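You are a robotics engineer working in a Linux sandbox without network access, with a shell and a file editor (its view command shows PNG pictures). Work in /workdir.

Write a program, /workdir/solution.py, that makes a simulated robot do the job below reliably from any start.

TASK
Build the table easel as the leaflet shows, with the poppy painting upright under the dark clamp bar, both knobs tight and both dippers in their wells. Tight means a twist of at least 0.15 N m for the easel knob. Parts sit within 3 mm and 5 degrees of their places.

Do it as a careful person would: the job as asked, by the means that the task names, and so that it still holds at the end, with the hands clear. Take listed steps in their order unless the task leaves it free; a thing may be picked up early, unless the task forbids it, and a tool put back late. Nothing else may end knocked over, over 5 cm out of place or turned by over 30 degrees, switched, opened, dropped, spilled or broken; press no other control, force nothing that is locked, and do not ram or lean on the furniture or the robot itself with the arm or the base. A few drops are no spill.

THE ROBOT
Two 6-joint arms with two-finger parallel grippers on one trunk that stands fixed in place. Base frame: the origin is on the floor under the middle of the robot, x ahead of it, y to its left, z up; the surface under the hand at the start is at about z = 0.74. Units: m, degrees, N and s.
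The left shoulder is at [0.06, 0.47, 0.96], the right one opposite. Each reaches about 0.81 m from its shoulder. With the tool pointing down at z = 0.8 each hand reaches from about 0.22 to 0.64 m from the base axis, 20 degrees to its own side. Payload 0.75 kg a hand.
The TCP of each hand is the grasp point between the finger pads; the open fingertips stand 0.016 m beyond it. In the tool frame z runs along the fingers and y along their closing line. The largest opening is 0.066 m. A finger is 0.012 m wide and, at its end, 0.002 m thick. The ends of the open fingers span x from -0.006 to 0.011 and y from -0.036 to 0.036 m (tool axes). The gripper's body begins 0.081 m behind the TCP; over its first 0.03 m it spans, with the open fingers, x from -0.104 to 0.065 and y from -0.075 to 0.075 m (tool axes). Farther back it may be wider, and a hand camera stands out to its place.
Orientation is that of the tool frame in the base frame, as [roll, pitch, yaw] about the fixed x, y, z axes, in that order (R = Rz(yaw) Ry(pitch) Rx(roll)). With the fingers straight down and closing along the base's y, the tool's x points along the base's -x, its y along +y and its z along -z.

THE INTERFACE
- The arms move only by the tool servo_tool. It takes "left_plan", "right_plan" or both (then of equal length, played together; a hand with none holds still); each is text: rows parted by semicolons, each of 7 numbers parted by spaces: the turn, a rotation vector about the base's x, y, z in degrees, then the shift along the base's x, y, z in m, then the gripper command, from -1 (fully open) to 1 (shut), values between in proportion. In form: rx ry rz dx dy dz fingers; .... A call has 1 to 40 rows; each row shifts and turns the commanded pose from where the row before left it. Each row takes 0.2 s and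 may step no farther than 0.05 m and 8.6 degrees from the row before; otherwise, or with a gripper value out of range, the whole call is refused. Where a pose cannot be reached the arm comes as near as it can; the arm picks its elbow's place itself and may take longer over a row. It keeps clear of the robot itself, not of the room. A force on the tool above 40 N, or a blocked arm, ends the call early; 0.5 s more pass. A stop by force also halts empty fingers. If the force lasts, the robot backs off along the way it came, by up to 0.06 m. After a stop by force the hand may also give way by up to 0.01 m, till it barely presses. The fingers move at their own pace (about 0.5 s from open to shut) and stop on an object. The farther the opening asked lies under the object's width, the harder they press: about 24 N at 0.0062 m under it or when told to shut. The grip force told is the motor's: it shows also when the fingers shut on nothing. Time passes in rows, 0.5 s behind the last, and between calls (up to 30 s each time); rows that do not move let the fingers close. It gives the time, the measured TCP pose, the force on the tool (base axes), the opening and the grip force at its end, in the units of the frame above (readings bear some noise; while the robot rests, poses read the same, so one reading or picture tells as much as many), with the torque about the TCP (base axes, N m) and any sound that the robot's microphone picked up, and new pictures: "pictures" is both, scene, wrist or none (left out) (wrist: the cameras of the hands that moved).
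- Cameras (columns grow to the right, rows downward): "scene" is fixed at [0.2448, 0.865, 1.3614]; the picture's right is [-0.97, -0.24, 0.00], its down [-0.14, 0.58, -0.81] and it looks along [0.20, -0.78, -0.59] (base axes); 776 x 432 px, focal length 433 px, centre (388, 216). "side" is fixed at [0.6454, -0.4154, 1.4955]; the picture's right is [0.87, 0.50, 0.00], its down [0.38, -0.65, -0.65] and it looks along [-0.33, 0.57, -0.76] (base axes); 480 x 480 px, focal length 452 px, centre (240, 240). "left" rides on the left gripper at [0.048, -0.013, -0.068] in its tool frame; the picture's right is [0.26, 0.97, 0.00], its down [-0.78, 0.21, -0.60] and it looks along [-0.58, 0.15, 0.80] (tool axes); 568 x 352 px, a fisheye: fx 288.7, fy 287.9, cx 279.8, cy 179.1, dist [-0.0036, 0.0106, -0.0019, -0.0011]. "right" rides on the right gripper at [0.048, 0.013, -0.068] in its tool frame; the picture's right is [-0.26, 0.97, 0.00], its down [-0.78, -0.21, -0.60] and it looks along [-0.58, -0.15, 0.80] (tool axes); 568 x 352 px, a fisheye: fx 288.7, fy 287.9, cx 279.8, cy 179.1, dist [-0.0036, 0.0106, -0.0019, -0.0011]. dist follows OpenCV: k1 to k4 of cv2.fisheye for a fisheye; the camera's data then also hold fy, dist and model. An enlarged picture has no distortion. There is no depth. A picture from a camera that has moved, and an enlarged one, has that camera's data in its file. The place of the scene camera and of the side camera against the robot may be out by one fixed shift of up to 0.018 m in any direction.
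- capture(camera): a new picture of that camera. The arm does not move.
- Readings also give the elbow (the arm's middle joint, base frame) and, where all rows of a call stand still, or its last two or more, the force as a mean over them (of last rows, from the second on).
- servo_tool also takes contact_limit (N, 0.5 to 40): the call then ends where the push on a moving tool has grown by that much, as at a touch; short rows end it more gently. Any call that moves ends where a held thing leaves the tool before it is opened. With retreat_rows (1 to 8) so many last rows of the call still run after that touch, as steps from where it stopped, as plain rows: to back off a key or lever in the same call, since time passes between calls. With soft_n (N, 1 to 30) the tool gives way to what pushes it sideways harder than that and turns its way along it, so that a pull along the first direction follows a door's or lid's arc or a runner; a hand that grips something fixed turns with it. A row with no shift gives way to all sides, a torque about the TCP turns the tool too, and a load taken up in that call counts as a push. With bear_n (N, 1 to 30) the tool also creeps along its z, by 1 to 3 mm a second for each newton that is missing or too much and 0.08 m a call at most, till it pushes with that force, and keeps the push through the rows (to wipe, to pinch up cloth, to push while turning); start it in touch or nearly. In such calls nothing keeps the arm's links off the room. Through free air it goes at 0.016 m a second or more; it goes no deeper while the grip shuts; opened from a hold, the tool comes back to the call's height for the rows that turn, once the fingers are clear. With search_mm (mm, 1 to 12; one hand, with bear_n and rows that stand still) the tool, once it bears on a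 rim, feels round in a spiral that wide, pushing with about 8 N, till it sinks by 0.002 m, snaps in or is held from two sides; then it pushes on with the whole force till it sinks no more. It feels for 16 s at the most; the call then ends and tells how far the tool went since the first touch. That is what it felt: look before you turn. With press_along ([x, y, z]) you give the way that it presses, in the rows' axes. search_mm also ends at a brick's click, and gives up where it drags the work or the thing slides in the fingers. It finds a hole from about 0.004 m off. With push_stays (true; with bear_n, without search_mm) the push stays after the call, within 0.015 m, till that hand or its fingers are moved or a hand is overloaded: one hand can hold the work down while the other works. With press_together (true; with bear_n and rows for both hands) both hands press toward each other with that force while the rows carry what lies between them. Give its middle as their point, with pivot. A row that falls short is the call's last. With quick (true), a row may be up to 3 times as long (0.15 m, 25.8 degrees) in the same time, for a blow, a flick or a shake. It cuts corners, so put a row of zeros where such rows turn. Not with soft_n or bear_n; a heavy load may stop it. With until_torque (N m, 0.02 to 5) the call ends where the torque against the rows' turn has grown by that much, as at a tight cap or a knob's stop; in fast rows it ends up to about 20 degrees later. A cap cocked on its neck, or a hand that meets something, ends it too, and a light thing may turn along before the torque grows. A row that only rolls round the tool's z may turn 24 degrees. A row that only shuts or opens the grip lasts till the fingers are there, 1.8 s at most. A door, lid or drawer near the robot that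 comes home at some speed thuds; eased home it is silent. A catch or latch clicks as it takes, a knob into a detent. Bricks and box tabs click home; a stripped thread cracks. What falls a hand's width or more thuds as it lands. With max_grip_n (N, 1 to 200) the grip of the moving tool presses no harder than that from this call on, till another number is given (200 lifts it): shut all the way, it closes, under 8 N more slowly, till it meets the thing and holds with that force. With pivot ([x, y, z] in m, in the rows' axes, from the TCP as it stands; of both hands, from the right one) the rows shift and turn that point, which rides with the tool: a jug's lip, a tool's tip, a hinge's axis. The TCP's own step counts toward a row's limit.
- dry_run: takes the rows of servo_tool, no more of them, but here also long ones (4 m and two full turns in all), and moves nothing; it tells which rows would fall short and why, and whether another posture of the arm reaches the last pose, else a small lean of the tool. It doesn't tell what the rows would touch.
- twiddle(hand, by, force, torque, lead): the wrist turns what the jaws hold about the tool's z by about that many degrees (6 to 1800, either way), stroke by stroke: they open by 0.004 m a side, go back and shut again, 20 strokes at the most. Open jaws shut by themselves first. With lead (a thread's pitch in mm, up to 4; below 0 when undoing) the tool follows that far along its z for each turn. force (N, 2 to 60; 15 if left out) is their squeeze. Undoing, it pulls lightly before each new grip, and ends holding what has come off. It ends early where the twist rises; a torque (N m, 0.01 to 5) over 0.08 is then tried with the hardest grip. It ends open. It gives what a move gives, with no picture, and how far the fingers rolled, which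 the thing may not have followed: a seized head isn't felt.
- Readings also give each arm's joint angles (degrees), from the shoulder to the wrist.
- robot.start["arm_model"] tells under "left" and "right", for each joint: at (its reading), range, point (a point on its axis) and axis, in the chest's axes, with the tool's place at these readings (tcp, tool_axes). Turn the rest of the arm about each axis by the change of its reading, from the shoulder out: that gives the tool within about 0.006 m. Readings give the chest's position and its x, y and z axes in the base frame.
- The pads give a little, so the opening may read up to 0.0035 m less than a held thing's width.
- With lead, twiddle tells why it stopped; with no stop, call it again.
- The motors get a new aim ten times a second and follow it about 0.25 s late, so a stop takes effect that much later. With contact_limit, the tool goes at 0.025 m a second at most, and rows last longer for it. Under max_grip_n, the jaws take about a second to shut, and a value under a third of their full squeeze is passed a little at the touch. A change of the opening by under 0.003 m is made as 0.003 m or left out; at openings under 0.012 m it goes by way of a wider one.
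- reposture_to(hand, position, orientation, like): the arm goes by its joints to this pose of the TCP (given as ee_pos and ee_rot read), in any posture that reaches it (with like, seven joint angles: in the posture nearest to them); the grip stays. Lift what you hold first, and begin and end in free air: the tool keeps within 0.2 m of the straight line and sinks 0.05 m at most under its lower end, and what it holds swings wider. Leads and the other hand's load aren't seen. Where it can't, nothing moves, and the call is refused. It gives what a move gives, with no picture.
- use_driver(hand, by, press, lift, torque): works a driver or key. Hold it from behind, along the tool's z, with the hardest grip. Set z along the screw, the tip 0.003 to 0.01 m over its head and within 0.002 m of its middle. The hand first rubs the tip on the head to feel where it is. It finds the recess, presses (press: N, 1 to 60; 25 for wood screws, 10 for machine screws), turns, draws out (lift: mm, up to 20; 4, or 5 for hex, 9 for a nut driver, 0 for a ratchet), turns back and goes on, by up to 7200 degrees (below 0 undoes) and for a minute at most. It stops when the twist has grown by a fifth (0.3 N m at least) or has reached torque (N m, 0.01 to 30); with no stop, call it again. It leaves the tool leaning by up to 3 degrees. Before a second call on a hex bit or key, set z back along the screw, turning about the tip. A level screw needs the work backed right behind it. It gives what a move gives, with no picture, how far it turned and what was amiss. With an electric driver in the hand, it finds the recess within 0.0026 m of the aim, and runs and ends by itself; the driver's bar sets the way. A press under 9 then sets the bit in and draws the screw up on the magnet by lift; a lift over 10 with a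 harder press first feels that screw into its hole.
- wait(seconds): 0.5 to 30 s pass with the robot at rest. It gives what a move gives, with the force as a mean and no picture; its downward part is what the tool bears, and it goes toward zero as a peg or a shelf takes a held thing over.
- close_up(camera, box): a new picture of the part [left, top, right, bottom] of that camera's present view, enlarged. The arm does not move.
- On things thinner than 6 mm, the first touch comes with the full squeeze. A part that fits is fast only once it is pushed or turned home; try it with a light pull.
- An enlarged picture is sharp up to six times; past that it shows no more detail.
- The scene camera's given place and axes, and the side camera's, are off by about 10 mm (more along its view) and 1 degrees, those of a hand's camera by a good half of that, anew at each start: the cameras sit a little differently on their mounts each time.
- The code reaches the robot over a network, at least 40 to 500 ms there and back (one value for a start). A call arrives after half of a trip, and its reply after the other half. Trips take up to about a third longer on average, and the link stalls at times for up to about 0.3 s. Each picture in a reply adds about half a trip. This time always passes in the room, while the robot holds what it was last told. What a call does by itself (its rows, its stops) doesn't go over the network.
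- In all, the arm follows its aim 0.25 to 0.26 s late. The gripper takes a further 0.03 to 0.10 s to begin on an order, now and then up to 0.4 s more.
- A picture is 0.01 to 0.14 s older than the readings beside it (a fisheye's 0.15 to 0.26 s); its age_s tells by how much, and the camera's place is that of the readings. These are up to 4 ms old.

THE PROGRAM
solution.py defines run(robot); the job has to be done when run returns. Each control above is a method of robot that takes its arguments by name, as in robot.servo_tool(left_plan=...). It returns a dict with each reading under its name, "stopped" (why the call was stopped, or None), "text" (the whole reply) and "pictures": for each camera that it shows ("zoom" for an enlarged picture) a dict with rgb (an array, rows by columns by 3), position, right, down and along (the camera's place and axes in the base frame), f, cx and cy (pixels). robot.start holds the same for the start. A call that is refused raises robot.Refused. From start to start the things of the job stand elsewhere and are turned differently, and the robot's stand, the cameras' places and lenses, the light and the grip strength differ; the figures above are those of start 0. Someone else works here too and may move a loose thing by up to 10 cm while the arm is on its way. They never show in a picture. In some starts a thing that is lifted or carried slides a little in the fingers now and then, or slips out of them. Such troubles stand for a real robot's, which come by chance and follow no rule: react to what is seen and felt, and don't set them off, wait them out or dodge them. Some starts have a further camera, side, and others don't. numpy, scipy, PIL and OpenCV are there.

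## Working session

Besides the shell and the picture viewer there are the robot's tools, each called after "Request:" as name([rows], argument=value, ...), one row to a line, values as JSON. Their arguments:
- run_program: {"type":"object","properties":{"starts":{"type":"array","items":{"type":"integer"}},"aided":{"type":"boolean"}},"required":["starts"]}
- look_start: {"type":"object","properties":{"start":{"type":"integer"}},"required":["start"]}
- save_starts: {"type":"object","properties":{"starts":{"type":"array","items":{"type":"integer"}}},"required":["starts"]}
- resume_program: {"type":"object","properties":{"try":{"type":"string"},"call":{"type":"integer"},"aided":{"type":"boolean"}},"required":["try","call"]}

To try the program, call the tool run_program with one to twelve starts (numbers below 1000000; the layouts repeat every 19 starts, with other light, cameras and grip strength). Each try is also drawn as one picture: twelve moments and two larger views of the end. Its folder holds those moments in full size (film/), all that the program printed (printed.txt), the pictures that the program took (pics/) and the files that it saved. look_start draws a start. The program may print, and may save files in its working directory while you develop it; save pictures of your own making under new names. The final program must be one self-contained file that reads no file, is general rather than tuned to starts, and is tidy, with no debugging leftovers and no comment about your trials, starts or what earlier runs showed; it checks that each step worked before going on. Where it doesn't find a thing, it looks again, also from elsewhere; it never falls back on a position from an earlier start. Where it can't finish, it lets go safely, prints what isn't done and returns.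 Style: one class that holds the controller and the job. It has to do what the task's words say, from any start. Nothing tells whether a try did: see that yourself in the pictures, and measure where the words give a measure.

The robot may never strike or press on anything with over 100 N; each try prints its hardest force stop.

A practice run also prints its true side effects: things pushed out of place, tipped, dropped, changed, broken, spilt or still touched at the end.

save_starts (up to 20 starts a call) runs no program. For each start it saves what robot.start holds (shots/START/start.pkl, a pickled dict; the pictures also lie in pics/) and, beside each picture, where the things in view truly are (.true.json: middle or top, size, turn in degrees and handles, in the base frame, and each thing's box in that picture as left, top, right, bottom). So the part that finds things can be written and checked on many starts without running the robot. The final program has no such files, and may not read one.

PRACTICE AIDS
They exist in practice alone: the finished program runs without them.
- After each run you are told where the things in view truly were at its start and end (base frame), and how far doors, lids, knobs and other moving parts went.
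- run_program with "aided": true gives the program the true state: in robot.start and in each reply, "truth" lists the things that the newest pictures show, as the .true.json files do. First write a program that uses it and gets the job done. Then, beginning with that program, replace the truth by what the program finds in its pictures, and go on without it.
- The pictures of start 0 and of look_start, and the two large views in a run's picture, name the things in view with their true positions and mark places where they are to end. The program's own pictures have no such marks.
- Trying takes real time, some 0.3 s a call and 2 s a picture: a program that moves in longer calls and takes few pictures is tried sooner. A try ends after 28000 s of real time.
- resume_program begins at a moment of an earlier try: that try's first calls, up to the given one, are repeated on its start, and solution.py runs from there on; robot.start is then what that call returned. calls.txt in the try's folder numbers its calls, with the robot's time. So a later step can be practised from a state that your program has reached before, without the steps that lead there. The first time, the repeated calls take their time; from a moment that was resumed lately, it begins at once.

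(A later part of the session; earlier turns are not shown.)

```bash
cd /workdir; cat src/70_handling.py
```

```text
    # ------------------------------------------------------------ handling

    def in_hand(self, name, doubt):
        """A doubt in the frame of the hand that holds a thing, as a doubt of the thing."""
        A = adjoint(inverse(self.frames[name].T))
        return A @ doubt @ A.T

    def check_hold(self, hand):
        arm = self.arms[hand]
        if arm.load and arm.opening < max(arm.width - 8, 1):
            name, arm.load = arm.load, None
            self.add(name, 'table', shift(z=-TABLE_HEIGHT), SHOVED)
            self.lost.add(name)
            require(False, f'the {name} slipped out of the fingers')

    def mark_load(self, hand, view):
        """Notes where the load's edges show in the hand's own camera."""
        arm = self.arms[hand]
        line, arm.marks = self.outline_in(view, arm.load), None
        if len(line.uv):
            offset, strength = edges_across(view, line, 4)
            line.uv += offset[:, :1] * line.normal
            line.slopes = line.slopes @ adjoint(inverse(self.frames[arm.load].T))
            sharp = strength[:, 0] > .4
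            arm.marks = Record(**{key: value[sharp] for key, value in vars(line).items()}) if sharp.sum() > 15 else None

    def track_load(self, hand, view, slack):
        """Finds the marked edges again and moves the load with them. Tells whether they were found."""
        arm, root = self.arms[hand], np.linalg.cholesky(SLIDE)
        offset, strength = edges_across(view, arm.marks, 30)
        tries = np.r_[np.zeros((1, 6)), self.random.normal(size=(40, 6))]
        slide, rest, fits = pull_onto_edges(arm.marks.slopes @ root, arm.marks.scale, offset, strength, tries[0], tries, np.geomspace(1.2, .2, 9))
        still = (strength * np.exp(-.5 * (offset / np.maximum(.2 * arm.marks.scale, .8)[:, None]) ** 2)).max(1) > .2
        moved = fits.sum() > 1.05 * still.sum() + 2
        if (fits if moved else still).mean() < (.7 if moved else .5):
            return False
        self.loosen(arm.load, self.in_hand(arm.load, root @ rest @ root.T * (2 if moved else slack ** 2)))
        if moved:
            self.frames[arm.load].T = twist(root @ slide) @ self.frames[arm.load].T
            self.mark_load(hand, view)
        return True

    def seek_load(self, hand):
        """Seeks a load that may have swung far round in the fingers. Tells whether it has."""
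        name, views = self.arms[hand].load, []
        frame = self.frames[name]
        for view in filter(None, [self.snap(hand), *(self.snap(camera, self.edge_points(name), 120) for camera in self.fixed_cameras)]):
            self.retain(view, views)
        self.set_aside(views, name)
        angles, across, along = grid(np.arange(-90, 91, 3), [-10, -5, 0, 5, 10], [-5, 0, 5, 10])
        grips = shift(across, 0, along) @ shift(*GRIP_POINT) @ turn(Y, angles) @ inverse(shift(*GRIP_POINT)) @ frame.T
        scores = self.score(views, frame.kind, self.place(hand) @ grips, 3)
        swung = scores.max() > max(scores[abs(angles) < 8].max() + .05, .5 if frame.kind in SMALL else .33)
        if swung:
            self.arms[hand].marks = None
            self.add(name, hand, grips[np.argmax(scores)], np.zeros((6, 6)))
            self.loosen(name, self.in_hand(name, SLIDE + spread([1.5, 0, 1.5], .5, GRIP_POINT)))
        return swung

    def measure_load(self, hand, view, doubt=SWING):
        name = self.arms[hand].load
        self.arms[hand].marks = None
        if (self.sight(hand, name, self.in_hand(name, doubt), view=view)
                or self.seek_load(hand) and self.sight(hand, name, self.in_hand(name, SLIDE), view=view)):
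            self.mark_load(hand, view)

    def check_load(self, hand, slack=.7):
        """Looks whether the load has slid in the fingers, and if so how far."""
        arm = self.arms[hand]
        if arm.skewed:
            return self.close_on(arm.skewed)
        view = self.snap(hand)
        tracked = arm.marks and self.track_load(hand, view, slack)
        if not tracked:
            self.loosen(arm.load, self.in_hand(arm.load, SLIDE * slack ** 2))
        if not tracked or self.blur(arm.load, hand) > 8:
            self.measure_load(hand, view)

    def close_on(self, plan, lightly=False):
        """Shuts the fingers. They centre the thing and square it as far as it gives way; along the pads it stays where it was."""
        hand, name, arm, skew = plan.hand, plan.name, self.arms[plan.hand], abs(plan.skew)
        off = untwist(self.relative(name, hand) @ plan.grip) * [0, 1, 0, 1, 0, 1]
        self.set_fingers(hand, plan.width - .8 if lightly else 0)
        view = self.snap(hand)
        arm.skewed = plan if lightly or skew and arm.opening > plan.width - .4 else None
        if not max(plan.width - 5, 1) < arm.opening < plan.width + 5 + skew / 3:
            self.set_fingers(hand, plan.width + GAP + skew / 3)
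            self.back_off(hand)
            self.lost.update([] if self.frames[name].parent in HANDS else [name])
            require(False, f'the fingers missed the {name}')
        arm.load, arm.width = name, plan.width
        left = np.sign(plan.skew) * np.clip(np.arctan2(arm.opening - plan.width + .9, 12) / DEG, 0, skew)
        self.add(name, hand, twist(off) @ inverse(plan.grip @ skewed(left)), np.zeros((6, 6)))
        self.loosen(name, self.in_hand(name, spread([1.5 + min(skew / 4, 3) * bool(arm.skewed), 2, 1.5 + skew / 8], [1.5, .5, 1.5], GRIP_POINT)))
        self.measure_load(hand, view, SLIDE / 2 if self.frames[name].kind in SMALL else SWING)

    def release(self, hand):
        arm = self.arms[hand]
        arm.load = None
        self.set_fingers(hand, arm.width + GAP)

    def back_off(self, hand):
        self.glide(hand, self.place(hand) @ shift(z=-BACK_OFF), 6)

    def approach(self, hand, name, tool, opening):
        """Brings the open fingers round a thing and makes sure on the way that it still is where it was seen."""
        planned, built_in = self.place(name), name in self.things('base')
        self.tried[name, hand].append(tails(planned @ tool))
        require(self.room(hand, self.joints(hand)[None])[0] > 25 or self.park(hand), f'the {hand} hand could not get clear')
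        self.set_fingers(hand, opening)
        self.move_to(hand, planned @ tool @ shift(z=-BACK_OFF))
        for back, tolerance in ((20, [1, 1, 1, 2, 1.5, 4]), (0, [.8, .8, .8, 1.5, 1, 1.5])):
            self.loosen(name, spread([.2, .2, .5], [1, 1, .3]))
            view = self.snap(hand)
            if not self.sight(hand, name, *((SHOVED, 'base') if built_in else (spread([3, 3, 5], [8, 8, 3]), None)), view):
                self.lost.update([] if self.frames[name].parent in HANDS else [name])
                self.glide(hand, planned @ tool @ shift(z=-BACK_OFF))
                require(False, f'the {name} is not where it was seen')
            if back:
                self.check_facing(view, name)
            if back and np.linalg.norm(((self.place(name) - planned) @ tool)[:3, 3]) > 10:
                self.move_to(hand, self.place(name) @ tool @ shift(z=-BACK_OFF))
            goal = self.place(name) @ tool @ shift(z=-back)
            if not self.settle(hand, hand, goal, tolerance, 5) and np.abs(step_between(goal, self.place(hand))).max() > 6:
                self.back_off(hand)
                require(False, f'the fingers could not get round the {name}')

    def grasp(self, plan):
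        """A skewed grip on the painting is light till it has been raised, since it would jam it in its holder."""
        self.approach(plan.hand, plan.name, plan.grip @ skewed(plan.skew), plan.width + GAP + abs(plan.skew) / 3)
        self.close_on(plan, lightly=plan.skew != 0 and plan.name == 'painting')

    def pick_up(self, plan):
        self.park(OTHER[plan.hand])
        self.grasp(plan)
        self.lift(plan.hand)

    def lift(self, hand):
        """Raises the load, and raises it further while that frees it from what is round it."""
        for rise in (LIFT, 18, 18):
            tools = shift(z=[0, rise]) @ self.place(hand)
            here, there = self.room(hand, self.postures(hand, tools)[0])
            if rise < LIFT and not self.arms[hand].skewed and (here > 26 or there < here + 3):
                break
            self.glide(hand, tools[1], 4)
            self.check_load(hand)
        if not self.arms[hand].marks and self.seek_load(hand):
            self.check_load(hand)

    def hand_over(self, giver, plan):
        self.park(plan.hand)
        self.move_to(giver, plan.place @ self.relative(giver, plan.name))
        self.check_load(giver)
        self.grasp(plan)
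        self.release(giver)
        self.back_off(giver)
        self.park(giver)
        self.check_load(plan.hand)

    def set_down(self, hand, place):
        """Stands the load on the table or a board."""
        name = self.arms[hand].load
        self.park(OTHER[hand])
        self.move_to(hand, shift(z=LIFT) @ place @ self.relative(hand, name))
        self.check_load(hand)
        self.settle(hand, name, shift(z=12) @ place, [1, 1, 1, 2, 2, 3])
        self.glide(hand, shift(z=-4) @ place @ self.relative(hand, name), 3, touching=True)
        self.add(name, 'table', inverse(self.place('table')) @ place, spread(.5, 3) if name != 'base' else spread([.1, .1, 2], [3, 3, .2]))
        self.release(hand)
        self.back_off(hand)
        view = self.snap(hand)
        if not self.sight(hand, name, SHOVED, view=view):
            self.lost.add(name)
            require(False, f'the {name} does not stand where it was put')
        self.check_facing(view, name)

    def bring(self, kind, seat):
        """Fetches a part, unless a hand has it already, and changes the grip till it can seat the part."""
        for _ in range(5):
            target = self.place('base') @ seat
            if not self.named(kind, HANDS):
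                require(self.named(kind, ['table']), f'the {kind} was not found')
                plan = self.plan_fetch(self.named(kind, ['table']), target)
                require(plan, f'no grip can bring the {kind} to its place')
                self.pick_up(plan)
            name = self.named(kind, HANDS)[0]
            hand = self.frames[name].parent
            grip, width = self.relative(hand, name), self.arms[hand].width
            merit = self.rate_seating(hand, name, target, grip[None], np.array([width]))
            if merit.max() > -np.inf:
                self.relabel(name, inverse(PARTS[kind].twins[np.argmax(merit)]))
                return hand, name
            puts = {either: self.rate_grips(either, name, target) for either in HANDS}
            passing = self.plan_passing(hand, name, grip, width, puts)
            relay = None if passing else self.plan_relay(hand, name, grip, width, puts)
            if passing:
                self.hand_over(hand, passing)
            elif relay:
                self.set_down(hand, relay.place)
            else:
                self.park(hand)
                require(False, f'the grip on the {name} cannot be changed for one that seats it')
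        require(False, f'the {kind} never came into a grip that seats it')
```

```bash
cd /workdir; cat src/90_job.py; cat src/50_belief.py
```

```text
    # ------------------------------------------------------------ the steps

    def tidy(self, name):
        """Stands a small part that lies askew, or where the easel is to be built, upright on a board."""
        part = PARTS[self.frames[name].kind]
        room = self.room_for('left', self.runs(part.poses), part.widths + GAP, FLOOR)
        puts = dict.fromkeys(HANDS, self.merit(1, room) - part.costs)
        require(name not in self.lost, f'the {name} was not found')
        for _ in range(3):
            if self.frames[name].parent == 'table':
                T = inverse(self.bench()) @ self.place(name)
                stray = T[2, 2] < .97 or T[2, 3] < BOARD_TOP / 2 and abs(T[0, 3]) < 150
                plan = stray and self.plan_detour(self.ways_to_take([name], puts)[1], self.plan_relay, 0, puts)
                if not plan:
                    return
                self.pick_up(plan)
            hand = self.frames[name].parent
            relay = self.plan_relay(hand, name, self.relative(hand, name), self.arms[hand].width, puts)
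            require(relay, f'there is no place to stand the {name}')
            self.set_down(hand, relay.place)

    def sites(self):
        """Poses for the base between the boards, as near to the robot as the table allows."""
        front = np.concatenate([self.solids(board) for board in BOARDS])[..., 0].min()
        ahead, aside, yaw = grid([-28, -5, 20, 45, 70], np.arange(-48, 49, 12), np.arange(0, 360, 15))
        sites = shift(0, self.bench()[1, 3] + aside, self.place('table')[2, 3]) @ turn(Z, yaw)
        sites = shift(front + ahead - carried(sites, MODELS['base'].solids)[..., 0].min((1, 2))) @ sites
        return sites[self.vacant(sites)]

    def vacant(self, sites):
        return clearance(carried(sites @ shift(z=12), MODELS['base'].solids), self.scenery(['base'])) > 9

    def order(self):
        """The seats in the leaflet's order. Of a pair, the one farther from the hand that is likely to come is first."""
        for kind, seats in SEATS.items():
            away = (self.place('base') @ seats)[:, :3, 3] - SHOULDER['right' if kind == 'dipper' else 'left'][:3, 3]
            yield from ((kind, seats[index]) for index in np.argsort(-np.linalg.norm(away, axis=1)))

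    def rehearse(self, site, to_beat):
        """Plans the whole build with the base at a site, on a copy of the belief and with room to spare, and gives its merit."""
        real, total = (self.frames, self.covariance, self.keep_out), 0.
        self.frames, self.covariance = {name: Record(**vars(frame)) for name, frame in real[0].items()}, real[1].copy()
        self.keep_out = np.r_[self.keep_out, FURNITURE[:1] + [6, 0, 16]]
        self.add('base', 'table', inverse(self.place('table')) @ site, NUDGED)
        for kind, seat in self.order():
            names = self.named(kind, ['table'])
            plan = self.plan_fetch(names, site @ seat)
            name, total = (plan.name, total + plan.merit - 3) if plan else (names[0], total - 20)
            self.seat_part(name, seat)
            if kind == 'knob':
                strokes = self.plan_strokes(name, site @ seat)
                total += min(strokes.merit + .5, 0) if strokes else -20
            if total < to_beat:
                break
        self.frames, self.covariance, self.keep_out = real
        return total

    def plan_carrying(self, site, start=None):
        """How the base is best taken up to be stood at a site, or None."""
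        part, fixed = PARTS['base'], self.scenery(['base'])
        merits = np.array([self.rate_taking(hand, 'base', place=start)[0, 0] - part.costs
                           + self.rate(hand, self.runs(site @ part.poses, LIFT * Z), part.widths + GAP, fixed) for hand in HANDS])
        k, g = np.unravel_index(np.argmax(merits), merits.shape)
        if merits[k, g] > -np.inf and self.vacant(site[None])[0]:
            return Record(name='base', hand=HANDS[k], skew=0, grip=part.poses[g], width=part.widths[g], merit=merits[k, g])

    def choose_site(self):
        """Where the arms can work on the easel best. More sites are tried while none allows every step."""
        sites, tried = self.sites(), []
        best, chosen = self.rehearse(self.place('base'), -60) + 1, self.place('base')
        for spacing, site in product((20, 5), sites[np.argsort(-self.rate_sites(sites))]):
            wanted = 14 if best > -18 else 600 / spacing
            if len(tried) < wanted and all(np.linalg.norm(step_between(site, other)) > spacing for other in tried):
                carrying = self.plan_carrying(site)
                if carrying:
                    tried.append(site)
                    merit = self.rehearse(site, best) + (carrying.merit - 3) / 3
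                    best, chosen = (merit, site) if merit > best else (best, chosen)
        return chosen

    def next_stop(self):
        """The site or, where the arm would have to stretch, a place on the way from which the grip can be changed."""
        best, chosen = self.plan_carrying(self.site).merit + .4, self.site
        for stop in self.random.permutation(self.sites())[:80 * (best < 2.4)]:
            legs = self.plan_carrying(stop), self.plan_carrying(self.site, stop)
            merit = min(leg.merit if leg else 0 for leg in legs)
            best, chosen = (merit, stop) if merit > best else (best, chosen)
        return chosen

    def place_base(self):
        """Stands the base at the best site."""
        def arrived():
            return np.all(np.abs(untwist(inverse(self.site) @ self.place('base'))) < [4, 4, 5, 15, 15, 8])

        require(not self.lost, f'not found: {", ".join(self.lost)}')
        if not self.named('base', HANDS):
            if self.site is None or not arrived() and not self.plan_carrying(self.site):
                self.site = self.choose_site()
            if arrived():
                return
            self.stop = self.next_stop()
            self.pick_up(self.plan_carrying(self.stop))
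        self.set_down(self.frames['base'].parent, self.stop)
        if self.stop is not self.site:
            self.place_base()
        require(arrived(), 'the base does not stand at its site')

    def fit(self, kind, seat):
        """Puts a part into one of its seats, going on from wherever an earlier attempt has left it."""
        name = next((name for name in self.named(kind, ['base', 'mast']) if np.linalg.norm(self.error_at(name, seat)[3:5]) < 30), None)
        if name is None:
            hand, name = self.bring(kind, seat)
            self.insert(hand, name, seat)
        if kind == 'knob':
            self.tighten(name, seat)
        if not self.check_seated(name, seat):
            if kind != 'knob':
                self.refit(name, seat)
            require(False, f'the {name} did not sit right')

    def clear(self, hand):
        """Lays down whatever the hand still holds, as flat as the grip allows, and parks the hand."""
        arm = self.arms[hand]
        if arm.load:
            lying = turn(X, 90) if arm.load == 'painting' else LOOKS[self.frames[arm.load].kind].rests[0]
            for slant in (0, 15, 30, 45, 60):
                tilts = turn(X, slant) @ turn(Z, AROUND) @ lying
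                places, eases = self.plan_standing(hand, arm.load, self.relative(hand, arm.load), arm.width, tilts, 2000)
                if len(places):
                    break
            require(len(places), f'there is no free place for the {arm.load}')
            self.set_down(hand, places[np.argmax(eases)])
        require(self.park(hand), f'the {hand} arm found no clear way back')

    def persist(self, step, *arguments, attempts=8):
        """Tries a step till it works, and looks the table over after each setback."""
        for attempt in range(attempts):
            try:
                if attempt and step not in (self.survey, self.clear):
                    self.review()
                step(*arguments)
                return True
            except (RuntimeError, ValueError, LookupError, self.robot.Refused) as setback:
                print('Setback:', setback)
        return False

    def steps(self):
        yield 'finding the parts', self.survey, ()
        for name in SOUGHT[-4:]:
            yield f'clearing the {name} away', self.tidy, (name,)
        yield 'standing the base', self.place_base, ()
        for kind, seat in list(self.order()):
            yield f'fitting the {kind}', self.fit, (kind, seat)

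    def build(self):
        undone = next((what for what, step, arguments in self.steps() if not self.persist(step, *arguments)), None)
        for hand in HANDS:
            self.persist(self.clear, hand, attempts=3)
        print(f'Not done: {undone}, and the steps after it.' if undone else 'The easel is built.')


def run(robot):
    EaselBuilder(robot).build()
    # ------------------------------------------------------------ belief

    def add(self, name, parent, T, doubt, kind=None):
        """Enters a frame, or enters it anew, with an error that is independent of all others."""
        if name in self.frames:
            slot, kind = self.frames[name].slot, kind or self.frames[name].kind
        else:
            slot = slice(len(self.covariance), len(self.covariance) + 6)
            self.covariance = np.pad(self.covariance, (0, 6))
        self.frames[name] = Record(parent=parent, T=T, slot=slot, kind=kind)
        self.covariance[slot] = self.covariance[:, slot] = 0
        self.covariance[slot, slot] = doubt

    def lineage(self, name):
        return [name] + self.lineage(self.frames[name].parent) if name else []

    def place(self, name):
        frame = self.frames[name]
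        return self.place(frame.parent) @ frame.T if frame.parent else frame.T

    def relative(self, name, origin):
        return inverse(self.place(origin)) @ self.place(name)

    def joints(self, hand):
        return self.arms[hand].read + self.arms[hand].offsets

    def sensitivity(self, name, origin):
        """How the errors of all frames move one frame, in its own axes, against another."""
        J = np.zeros((6, len(self.covariance)))
        ours, theirs = set(self.lineage(name)), set(self.lineage(origin))
        for link in ours ^ theirs:
            frame = self.frames[link]
            if link.endswith('flange'):
                hand = link.split()[0]
                moves = adjoint(self.place(frame.parent)) @ joint_twists(hand, self.joints(hand))
            else:
                moves = adjoint(self.place(link))
            J[:, frame.slot] = moves if link in ours else -moves
        return adjoint(inverse(self.place(name))) @ J

    def doubt(self, name, origin):
        J = self.sensitivity(name, origin)
        return J @ self.covariance @ J.T

    def blur(self, name, origin):
        """How far (one standard deviation) a corner of the thing may be from where it is believed to be."""
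        corners = MODELS[self.frames[name].kind].solids.reshape(-1, 1, 3)
        J = np.concatenate([np.cross(np.eye(3), corners) * DEG, np.eye(3) + 0 * corners], 1)
        return np.sqrt(np.einsum('nik,ij,njk->n', J, self.doubt(name, origin), J).max())

    def loosen(self, name, doubt):
        slot = self.frames[name].slot
        self.covariance[slot, slot] += doubt

    def attach(self, name, parent, doubt):
        """From now on the frame moves with another parent."""
        frame, J = self.frames[name], self.sensitivity(name, parent)
        frame.T, frame.parent = self.relative(name, parent), parent
        self.covariance[frame.slot] = J @ self.covariance
        self.covariance[:, frame.slot] = self.covariance @ J.T
        self.loosen(name, doubt)

    def relabel(self, name, twin):
        """Turns the frame of a thing into that of one of its twins."""
        frame, A = self.frames[name], adjoint(inverse(twin))
        frame.T = frame.T @ twin
        self.covariance[frame.slot] = A @ self.covariance[frame.slot]
        self.covariance[:, frame.slot] = self.covariance[:, frame.slot] @ A.T

    def remember(self):
        return (self.covariance.copy(), {name: frame.T for name, frame in self.frames.items()},
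                {hand: arm.offsets for hand, arm in self.arms.items()})

    def restore(self, memory, correction=None):
        """Goes back to a remembered belief, with or without a correction of its errors."""
        self.covariance, poses, offsets = memory[0].copy(), *memory[1:]
        correction = np.zeros(len(self.covariance)) if correction is None else correction
        for name, frame in self.frames.items():
            frame.T = poses[name] @ twist(correction[frame.slot])
        for hand, arm in self.arms.items():
            flange = self.frames[hand + ' flange']
            arm.offsets = offsets[hand] + correction[flange.slot]
            flange.T = links(hand, self.joints(hand))[3]

    def measure(self, name, origin, error, noise):
        """Takes in that a frame, seen from another, is off by this twist, give or take the noise."""
        J = self.sensitivity(name, origin)
        gain = self.covariance @ J.T @ np.linalg.inv(J @ self.covariance @ J.T + noise)
        self.restore(self.remember(), gain @ error)
        self.covariance -= gain @ J @ self.covariance

    def note(self, reply):
        """Takes over the readings of a reply. What was known of a hand's drift fades as it moves."""
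        self.reply = reply
        for hand, arm in self.arms.items():
            before, arm.read = arm.read, read_joints(reply, hand)
            arm.opening = reply[hand + '_gripper_width'] * 1000
            self.frames[hand + ' flange'].T = links(hand, self.joints(hand))[3]
            self.frames[hand + ' finger+'].T = shift(y=arm.opening / 2)
            self.frames[hand + ' finger-'].T = shift(y=-arm.opening / 2)
            drift, kept = self.frames[hand + ' drift'], np.exp(-np.abs(arm.read - before).max() / 40)
            drift.T = twist(untwist(drift.T) * kept)
            self.covariance[drift.slot] *= kept
            self.covariance[:, drift.slot] *= kept
            self.loosen(hand + ' drift', DRIFT * (1 - kept ** 2))
        return reply

    def things(self, on='table'):
        """The things at known places that stand on the table, or those of the easel."""
        return [name for name, frame in self.frames.items() if frame.kind and on in self.lineage(name) and name not in self.lost]

    def loads(self):
        return [arm.load for arm in self.arms.values() if arm.load]

    def named(self, kind, parents):
        return [name for name, frame in self.frames.items() if frame.kind == kind and frame.parent in parents and name not in self.lost]

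    def solids(self, name):
        return carried(self.place(name), MODELS[self.frames[name].kind].solids)

    def arm_solids(self, hand, q):
        upper, fore = (self.place(hand + ' shoulder') @ T for T in links(hand, q)[:2])
        return np.concatenate([carried(upper, MODELS['upper arm'].solids), carried(fore, MODELS['forearm'].solids)], -3)

    def all_solids(self, but=()):
        things = [self.solids(name) for name, frame in self.frames.items() if frame.kind and name not in but]
        return np.concatenate(things + [self.arm_solids(hand, self.joints(hand)) for hand in HANDS if hand not in but])

    # ------------------------------------------------------------ seeing

    def view(self, camera, picture):
        if camera not in self.tints:
            self.tints[camera] = table_tint(self.lenses[camera])
        tones = colours(picture) - self.tints[camera]
        return Record(camera=camera, frame=camera + ' camera', picture=picture, tones=tones, grain=grain(tones))

    def outline_in(self, view, name, nudge=np.zeros(6)):
        body, back = MODELS[self.frames[name].kind], inverse(self.place(name) @ twist(nudge))
        blockers = np.concatenate([body.solids, carried(back, self.all_solids(but=[name]))])
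        return outline(body, view.picture, back @ self.place(view.frame), blockers)

    def possible(self, name):
        """A load has to lie between the pads."""
        return name not in self.loads() or clearance(carried(self.place(self.frames[name].parent), PADS)[None], self.solids(name))[0] < 1

    def align(self, view, name, need=FITS):
        """Corrects the belief so that the thing's edges lie on those of the view, if enough of them can.
        Gives the share of its edge points that fit, or None if too few are in view."""
        memory, J, line = self.remember(), self.sensitivity(name, view.frame), self.outline_in(view, name)
        if len(line.uv) < 12:
            return None
        ray = np.r_[0, 0, 0, self.relative(view.frame, name)[:3, 3] - line.points.mean(0)]
        noise = VIEW_NOISE + np.outer(ray, ray) * RANGE_NOISE ** 2
        root = np.linalg.cholesky(J @ self.covariance @ J.T + noise)
        whiten = np.linalg.inv(root).T
        gain, guess = self.covariance @ J.T @ whiten, np.zeros(6)
        reach = max(2.5 * np.percentile(np.linalg.norm(line.slopes @ root, axis=1) / line.scale, 80), 2.5)
        tries = np.r_[guess[None], self.random.normal(size=(int(min(4 * reach, 60)), 6))]
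        need += .15 * ramp(reach, 6, 20)
        for stage in range(5):
            found = edges_across(view, line, int(np.clip(reach * np.median(line.scale), 4, 120)))
            widths = np.geomspace(reach / (3 if stage else 5), max(reach / 10, .25), 9)
            guess, rest, fits = pull_onto_edges(line.slopes @ root, line.scale, *found, guess, tries, widths)
            self.restore(memory, gain @ guess)
            if reach < 2:
                break
            line, tries = self.outline_in(view, name, noise @ whiten @ guess), guess[None]
            if len(line.uv) < 12:
                break
            reach = np.clip(reach / 3.5, 1.2, 25 / 2 ** stage)
        share = fits.mean() * (len(line.uv) >= 12)
        if share and share >= need and guess @ guess < 36 and self.possible(name):
            self.covariance -= gain @ (np.eye(6) - rest) @ gain.T
            return share
        self.restore(memory)
        return share and min(share, need - .01)

    def follow_up(self, view, name, doubt, carrier=None):
        """Aligns a thing. Unless it fits well, it is also sought as if it, or its carrier, had moved by about the doubt;
        that is believed if it leaves at most a third as many points unexplained."""
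        before = self.remember()
        near, after = self.align(view, name) or 0, self.remember()
        if near < .85:
            self.restore(before)
            self.loosen(carrier or name, doubt)
            if (self.align(view, name) or 0) >= max((2 + near) / 3, .75):
                return True
            self.restore(after)
        return near >= FITS
```

```bash
cd /workdir; cat src/55_looking.py; cat src/65_planning.py
```

```text
    def fits_turned(self, view, name):
        """Whether the clamp bar fits a view better end for end."""
        before, fitting = self.remember(), []
        for twin in (np.eye(4), END_FOR_END['clamp bar']):
            self.relabel(name, twin)
            self.loosen(name, spread(1, 1))
            fitting.append((self.align(view, name, 0) or 0) * len(self.outline_in(view, name).uv))
            self.restore(before)
        return fitting[1] > 1.05 * fitting[0] + 5

    def hollowness(self, view, name):
        """How much darker a knob's top is in the middle than round it; 0 if the view doesn't show it."""
        radii, angles = grid([1, 1.5, 2, 2.5, 3, 5, 6, 7], AROUND)
        points = (self.place(name) @ turn(Z, angles) @ shift(radii, 0, 18))[:, :3, 3]
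        seen = apply(inverse(self.place(view.frame)), points)
        if unit(self.relative(view.frame, name)[:3, 3])[2] < .5 or not np.all(in_frame(view.picture, seen) & self.shown(view.camera, points)):
            return 0
        columns, rows = pixels(view.picture, seen).astype(int).T
        light = cv2.blur(view.tones[..., 0], (2, 2))[rows, columns]
        return np.percentile(light[radii > 4], 15) - np.percentile(light[radii < 4], 15)

    def check_facing(self, view, name):
        """From afar the clamp bar and a knob look the same end for end. A close view tells, for a knob by the hole in its underside."""
        frame = self.frames[name]
        if (frame.kind == 'clamp bar' and frame.parent != 'mast' and self.fits_turned(view, name)
                or frame.kind == 'knob' and frame.parent == 'table' and self.hollowness(view, name) > .25):
            self.relabel(name, END_FOR_END[frame.kind])
            require(False, f'the {name} is the other way round')

    def edge_points(self, name, near=None, radius=np.inf):
        """Points just off the thing's edges, in the world."""
        samples = MODELS[self.frames[name].kind].samples
        points = apply(self.place(name), samples[:, :3] + .5 * (samples[:, 6:9] + samples[:, 9:12]))
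        return points if near is None else points[np.linalg.norm(points - near, axis=1) < radius]

    def shown(self, camera, points, eye=None, solids=None):
        eye = self.place(camera + ' camera') if eye is None else eye
        solids = self.all_solids() if solids is None else solids
        return in_frame(self.lenses[camera], apply(inverse(eye), points)) & ~hidden(points, eye[:3, 3], solids)

    def snap(self, camera, points=None, border=15):
        """A picture, enlarged round the points if they fill only a part of it. None if they are not in view."""
        lens, box = self.lenses[camera], None
        if points is not None:
            seen = apply(inverse(self.place(camera + ' camera')), points[self.shown(camera, points)])
            if len(seen) < 8:
                return None
            uv, size = pixels(lens, seen), np.array(lens['rgb'].shape[1::-1])
            half = np.maximum(np.ptp(uv, axis=0) / 2 + border * lens['f'] / np.linalg.norm(seen, axis=1).mean(), 30)
            middle = (uv.min(0) + uv.max(0)) / 2
            if (half / size).max() < .3:
                box = [int(side) for side in (*np.maximum(middle - half, 0), *np.minimum(middle + half, size))]
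        self.note(self.robot.wait(seconds=.5))
        for hand in HANDS:
            self.check_hold(hand)
        reply = self.robot.close_up(camera=camera, box=box) if box else self.robot.capture(camera=camera)
        return self.view(camera, reply['pictures']['zoom' if box else camera])

    def sight(self, hand, name, doubt, carrier=None, view=None):
        """Follows a thing up in a hand's view and, if that leaves it in doubt, with the fixed cameras.
        The hand that holds the painting sees it edge on, which is too little to seek it by."""
        edge_on = self.arms[hand].load == name == 'painting'
        seen = self.follow_up(view or self.snap(hand), name, doubt * (not edge_on), carrier)
        for camera in self.fixed_cameras:
            if edge_on or not seen or self.blur(name, hand) > 8:
                view = self.snap(camera, self.edge_points(name), 40)
                seen |= bool(view) and self.follow_up(view, name, doubt, carrier)
        return seen

    def find_lookout(self, hand, groups, across=None, avoid=None, distance=(200, 330), pitch=(100, 175), eagerness=1.):
        """A posture from which the hand's camera sees each group of points, at right angles to across if given."""
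        points, count = np.concatenate(groups), 3000
        aims = turn(Z, self.random.uniform(0, 360, count)) @ turn(Y, self.random.uniform(*pitch, count))
        eyes = (shift(*(points.min(0) + points.max(0)) / 2) @ aims @ shift(z=-self.random.uniform(*distance, count))
                @ turn(Z, self.random.uniform(0, 360, count)) @ turn(X, self.random.uniform(-18, 5, count)))
        q, margin = self.postures(hand, eyes @ self.relative(hand, hand + ' camera'))
        cost = eagerness * np.abs(q - self.joints(hand)) @ [2, 2, 2, 1, 1, .5] / 600 + self.random.uniform(0, .1, count)
        if across is not None:
            cost += (eyes[:, :3, 2] @ across) ** 2
        others, own = self.all_solids(but=self.own_frames(hand)), self.hand_solids(hand)
        best = np.flatnonzero(margin > 10)
        veiled = np.mean([hidden(eyes[best, :3, 3], point, others) for group in groups for point in self.random.choice(group, 6)], 0)
        best = best[np.argsort(cost[best] + 2 * veiled)[:120]]
        best = best[self.room(hand, q[best], avoid=avoid) > 22][:40]
        for i in best:
            solids = np.concatenate([others, carried(eyes[i] @ self.relative(hand, hand + ' camera'), own)])
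            cost[i] -= sum(np.sqrt(self.shown(hand, group[::1 + len(group) // 40], eyes[i], solids).mean())
                           for group in groups) * 3 / len(groups)
        return q[best[np.argsort(cost[best])]]

    def go_look(self, hand, groups, **wishes):
        return any(self.travel(hand, q) for q in self.find_lookout(hand, groups, **wishes)[:3])

    # ------------------------------------------------------------ planning grips

    def scenery(self, but=()):
        """Everything but the arms, their loads and the named things."""
        return self.obstacles([*but, *(name for hand in HANDS for name in self.own_frames(hand))])

    def reach_for(self, hand, tools):
        """How easily the arm makes each run of tool poses (first axis): at most 1, and 0 if it can't."""
        q, margin = self.postures(hand, tools)
        return np.sqrt(np.clip(np.minimum(margin.min(0), 70 - np.abs(np.diff(q, axis=0)).max((0, -1))) / 40, 0, 1))

    def room_for(self, hand, tools, openings, fixed, wanted=True):
        """How freely the open gripper passes through each run of tool poses: at most 1, and 0 if it can't."""
        room, openings = np.zeros(tools.shape[1:-2]), np.minimum(openings, FULL_OPENING)
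        for opening in np.unique(openings):
            chosen = np.broadcast_to(wanted & (openings == opening), room.shape).copy()
            room[chosen] = 1
            for run in tools:
                if chosen.any():
                    gaps = clearance(carried(run[chosen], self.hand_solids(hand, opening)), fixed, 7.)
                    room[chosen] = np.clip((gaps - 1.5) / 5.5, 0, room[chosen])
                    chosen &= room > 0
        return room

    @staticmethod
    def runs(tools, *lifts):
        """The poses that the tool passes as it comes to each of these, and as it moves on by each lift."""
        return np.array([tools @ shift(z=-BACK_OFF), tools @ shift(z=-BACK_OFF / 2), tools, *(shift(*lift) @ tools for lift in lifts)])

    def seat_runs(self, kind, seat, grips):
        part = PARTS[kind]
        return self.runs(seat @ part.twins[:, None] @ grips, *np.outer([.25, .6, 1], (part.entry + HOVER) * seat[:3, 2]))

    @staticmethod
    def merit(reach, room):
        return np.where((reach > 0) & (room > 0), reach + room / 2, -np.inf)

    def rate(self, hand, tools, openings, fixed):
        """The merit of each run of tool poses: at most 1.5, and minus infinity if it can't be made."""
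        reach = self.reach_for(hand, tools)
        room = self.room_for(hand, tools, openings, fixed, reach > 0)
        if room.any():
            forearms = self.arm_solids(hand, self.postures(hand, tools[::2, room > 0])[0])[:, :, -1].swapaxes(0, 1)
            room[room > 0] *= ramp(clearance(forearms, fixed), 10, 30)
        return self.merit(reach, room)

    def rate_taking(self, hand, name, gone=(), place=None):
        """The merit of each skew, twin and grip for taking a thing up. Ways that were tried before count less."""
        kind, place = self.frames[name].kind, self.place(name) if place is None else place
        part, fixed = PARTS[kind], np.r_[self.scenery([name, *gone]), carried(place, MODELS[kind].solids)]
        tools = place @ part.twins[:, None] @ part.poses
        worn = sum(.6 * np.exp(-np.linalg.norm(tails(tools) - tail, axis=-1) / 50) for tail in self.tried[name, hand])
        merits = np.full((len(SKEWS),) + tools.shape[:2], -np.inf)
        for merit, skew in zip(merits, SKEWS):
            able = part.skews >= abs(skew)
            if able.any():
                runs = self.runs(tools[:, able] @ skewed(skew), LIFT * Z)
                merit[:, able] = self.rate(hand, runs, part.widths[able] + GAP + abs(skew) / 3, fixed) - abs(skew) / 40
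        return merits - worn

    def strokes(self, hand, name, seat, grips):
        """How far the hand can turn a knob on its stud clockwise, starting from each twin with each grip."""
        part = PARTS['knob']
        tools = seat @ part.twins[:, None] @ grips
        q = self.postures(hand, tools)[0]
        usable = self.rate(hand, np.array([tools, shift(*THREAD_RISE * seat[:3, 2]) @ tools]), part.widths[0] + GAP, self.scenery([name])) > .9
        linked = usable & np.roll(usable, 1, 0) & (np.abs(q - np.roll(q, 1, 0)).max(-1) < 45)
        return AROUND[1] * np.cumprod([np.roll(linked, k, 0) for k in range(14)], 0).sum(0)

    def plan_strokes(self, name, seat):
        """The hand, the grip and the angles with which a knob is best screwed down."""
        part, plans = PARTS['knob'], []
        for hand in HANDS:
            strokes = self.strokes(hand, name, seat, part.poses)
            middles = (AROUND[:, None] - strokes // 2) // AROUND[1] % len(AROUND)
            entries = self.rate(hand, self.runs(seat @ part.twins[:, None] @ part.poses), part.widths + GAP, self.scenery([name]))
            merit = np.take_along_axis(entries, middles, 0) / 3 - 2 * part.costs - 150 / np.maximum(strokes, 1)
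            twin, grip = np.unravel_index(np.argmax(merit), merit.shape)
            plans.append(Record(hand=hand, grip=part.twins[twin] @ part.poses[grip], stroke=strokes[twin, grip], merit=merit[twin, grip],
                                middle=-((AROUND[twin] - AROUND[middles[twin, grip]]) % 360)))
        best = max(plans, key=lambda plan: plan.merit)
        return best if best.merit > -9 else None

    def rate_seating(self, hand, name, seat, grips, widths):
        """The merit of each twin and grip for bringing a thing down into a seat, given in the world."""
        kind = self.frames[name].kind
        seat = seat @ THREAD_START if kind == 'knob' else seat
        merit = self.rate(hand, self.seat_runs(kind, seat, grips), widths + GAP, self.scenery([name]))
        if kind == 'knob':
            strokes = self.strokes(hand, name, seat, grips)
            return np.where(strokes >= FIRST_STROKE, merit - 40 / np.maximum(strokes, 1), -np.inf)
        return merit

    def rate_grips(self, hand, name, seat):
        """The merit of each grip for seating a thing. It is less where the thing would blind the hand's camera."""
        kind = self.frames[name].kind
        part = PARTS[kind]
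        gaps = clearance(carried(part.poses @ self.frames[hand + ' camera'].T, LENS), MODELS[kind].solids, 45.)
        return self.rate_seating(hand, name, seat, part.poses, part.widths).max(0) - part.costs - ramp(gaps, 45, 15)

    def rate_sites(self, sites):
        """The merit of building the rest with the base at each of these poses."""
        built = np.r_[MODELS['base'].solids, FLOOR]
        total, gone = np.zeros(len(sites)), []
        for kind, seats in SEATS.items():
            part, names, merits = PARTS[kind], self.named(kind, ['table']), []
            takes = [{hand: self.rate_taking(hand, name, gone).max((0, 1)) for hand in HANDS} for name in names]
            bodies = carried(seats, MODELS[kind].solids)
            for k, seat in enumerate(seats):
                tools, puts = self.seat_runs(kind, seat, part.poses), {}
                for hand in HANDS:
                    room = self.room_for(hand, tools, part.widths + GAP, np.concatenate([built, *np.delete(bodies, k, 0)]))
                    reach = np.zeros((len(sites),) + room.shape)
                    reach[:, room > 0] = [self.reach_for(hand, site @ tools[[0, 2, -1]][:, room > 0]) for site in sites]
                    puts[hand] = np.sort(self.merit(reach, room), 1)[:, -6 if kind == 'knob' else -1] - part.costs
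                merits.append([np.max([np.maximum(np.minimum(puts[hand], take[hand] + .3), puts[hand] - HANDOVER_COST * (
                    1 if len(part.twins) < 6 and take[OTHER[hand]].max() > -np.inf else 2.5)).max(1) for hand in HANDS], 0) for take in takes])
            merits = np.maximum(merits, -10)
            total += np.maximum(np.trace(merits), np.trace(merits[::-1]))
            built, gone = np.concatenate([built, *bodies]), gone + names
        return total

    def plan_handover(self, giver, name, grip, width, wanted):
        """Where the giver should hold out a thing and how the other hand should take it, best first.
        Wanted is the merit of each grip for what the taker has to do next."""
        taker, part, body = OTHER[giver], PARTS[self.frames[name].kind], MODELS[self.frames[name].kind].solids
        tools = self.runs(part.twins[:, None] @ part.poses)
        giving = np.concatenate([body, *carried(self.runs(grip), self.hand_solids(giver, min(width + GAP, FULL_OPENING)))])
        room = self.room_for(taker, tools, part.widths + GAP, giving, wanted > -np.inf)
        twins, grips = np.nonzero(room > .6)
        count, fixed = 1500, self.scenery([name])
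        tilts = self.random.uniform(0, 45, count) * self.random.integers(0, 2, count)
        places = (shift(*self.random.uniform([230, -260, 850], [540, 260, 1150], (count, 3)).T) @ turn(Z, self.random.uniform(0, 360, count))
                  @ turn(X, tilts) @ turn(Z, self.random.uniform(0, 360, count)) @ shift(*-body.mean((0, 1))))
        usable = np.flatnonzero(self.reach_for(giver, self.runs(places @ grip)) > .6)
        usable = usable[clearance(np.concatenate([carried(places[usable], giving), self.arm_solids(
            giver, self.postures(giver, places[usable] @ grip)[0])[:, 1:]], 1), fixed) > 25]
        if not len(usable) or not len(grips):
            return
        reach = self.reach_for(taker, places[usable, None] @ tools[::2, None, twins, grips])
        merit = np.where(reach > .6, reach / 2 + wanted[grips] - tilts[usable, None] / 90, -np.inf)
        for _ in range(40):
            m, g = np.unravel_index(np.argmax(merit), merit.shape)
            if merit[m, g] == -np.inf:
                return
            place, run = places[usable[m]], places[usable[m]] @ tools[:, twins[g], grips[g]]
            arms = self.arm_solids(taker, self.postures(taker, run)[0])[:, 1:], self.arm_solids(giver, self.postures(giver, place @ grip)[0])
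            hands = carried(run, self.hand_solids(taker, FULL_OPENING)), carried(place, giving)
            if min(clearance(hands[0], np.r_[fixed, arms[1]]).min(), clearance(arms[0], np.r_[fixed, arms[1], hands[1]]).min()) > 20:
                yield Record(name=name, hand=taker, skew=0, grip=tools[2, twins[g], grips[g]], width=part.widths[grips[g]],
                             place=place, merit=merit[m, g])
                merit[:, g] = -np.inf
            merit[m] = -np.inf

    def plan_passing(self, giver, name, grip, width, puts):
        """The next handover on the way to a grip that can seat the thing: to the other hand, or there and back."""
        taker, part = OTHER[giver], PARTS[self.frames[name].kind]
        plan = next(self.plan_handover(giver, name, grip, width, puts[taker]), None)
        if plan is None and puts[giver].max() > -np.inf:
            outward = np.linalg.norm(tails(part.poses) - tails(grip), axis=1) / 150 - part.costs
            for there in islice(self.plan_handover(giver, name, grip, width, outward), 6):
                back = next(self.plan_handover(taker, name, there.grip, there.width, puts[giver]), None)
                if back:
                    there.merit = back.merit - HANDOVER_COST
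                    return there
        return plan

    def plan_standing(self, hand, name, grip, width, tilts, count=400):
        """Free poses in which the hand can leave a thing, and their merits. Best is a board, far from other parts."""
        body, fixed = MODELS[self.frames[name].kind], self.scenery([name])
        stances = tilts[self.random.integers(len(tilts), size=count)] @ shift(*-body.middle)
        x, y, yaw = self.random.uniform([-1, -1, 0], [1, 1, 360], (count, 3)).T
        stances = shift(z=-carried(stances, body.solids)[..., 2].min((1, 2))) @ turn(Z, yaw) @ stances
        places = np.concatenate([self.place(board) @ shift(100 * x, 135 * y, BOARD_TOP) @ stances for board in BOARDS]
                                + [self.bench() @ shift(150 * x, 135 * y) @ stances])
        places = places[clearance(carried(shift(z=12) @ places, body.solids), fixed) > 9]
        eases = self.rate(hand, self.runs(shift(z=2.5) @ places @ grip, LIFT * Z), width + GAP, fixed)
        places, eases = places[eases > .3], eases[eases > .3]
        parts = np.concatenate([self.solids(other) for other in self.things() if other != name and other not in BOARDS])
        aside = np.abs(apply(inverse(self.bench()), places[:, :3, 3])[:, 0])
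        return places, eases + clearance(carried(places, body.solids), parts, 50.) / 50 + ramp(aside, 140, 200) - 2

    def plan_relay(self, giver, name, grip, width, puts):
        """Where to stand a thing so that it can be taken anew with a grip that can seat it."""
        kind = self.frames[name].kind
        part, rests, relays = PARTS[kind], LOOKS[kind].rests[:None if kind == 'knob' else 1], []
        places, eases = self.plan_standing(giver, name, grip, width, np.concatenate(rests[:, None] @ part.twins))
        if kind == 'painting' or not len(places):
            return None
        eases += places[:, 2, :3] @ rests[0, 2, :3] - 1
        places, eases = places[np.argsort(-eases)[:80]], -np.sort(-eases)[:80]
        tools = self.runs(places[:, None, None] @ part.twins[::len(part.twins) // 12 + 1, None] @ part.poses)[::2]
        hopes = eases + np.max([(self.merit(self.reach_for(hand, tools), 1) + puts[hand]).max((1, 2)) for hand in HANDS], 0)
        for k in np.argsort(-hopes)[:6]:
            again = max((self.rate_taking(hand, name, place=places[k]) + puts[hand]).max() for hand in HANDS)
            relays.append(Record(place=places[k], merit=again + eases[k] - 2))
        best = max(relays, key=lambda relay: relay.merit)
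        return best if best.merit > -np.inf else None

    def ways_to_take(self, names, puts):
        """The best way to take one of the things straight to its goal, and some easy ways that are unlike each other."""
        part, ways, unlike = PARTS[self.frames[names[0]].kind], [], []
        for name, hand in product(names, HANDS):
            takes = self.rate_taking(hand, name) + self.random.uniform(0, .1, len(part.costs))
            for g in np.flatnonzero(takes.max((0, 1)) > -np.inf):
                skew, twin = np.unravel_index(np.argmax(takes[..., g]), takes.shape[:2])
                ways.append(Record(name=name, hand=hand, skew=SKEWS[skew], grip=part.twins[twin] @ part.poses[g], width=part.widths[g],
                                   ease=takes[skew, twin, g] - part.costs[g] / 2, merit=takes[skew, twin, g] + puts[hand][g]))
        best = max(ways, key=lambda way: way.merit, default=None)
        while ways and len(unlike) < 8:
            gaps = [min([200] + [np.linalg.norm(tails(way.grip) - tails(other.grip)) for other in unlike]) for way in ways]
            unlike.append(ways.pop(np.argmax([way.ease + gap / 200 for way, gap in zip(ways, gaps)])))
        return best, unlike

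    def plan_detour(self, ways, detour, cost, puts):
        """The best of some ways to take a thing, where its grip has to be changed on the way, or None."""
        plans = [(way, detour(way.hand, way.name, way.grip, way.width, puts)) for way in ways]
        return max((Record(**{**vars(way), 'merit': way.ease + plan.merit - .5 - cost}) for way, plan in plans if plan),
                   key=lambda way: way.merit, default=None)

    def plan_fetch(self, names, seat):
        """Which of the things to take for a seat, with which hand and how."""
        puts = {hand: self.rate_grips(hand, names[0], seat) for hand in HANDS}
        best, ways = self.ways_to_take(names, puts)
        if best is None or max(merits.max() for merits in puts.values()) == -np.inf:
            return None
        for detour, cost, count in ((self.plan_passing, HANDOVER_COST, 8), (self.plan_relay, RELAY_COST, 4)):
            if best.merit < 3 - 2 * cost:
                best = max(best, self.plan_detour(ways[:count], detour, cost, puts) or best, key=lambda way: way.merit)
        return best if best.merit > -np.inf else None
```

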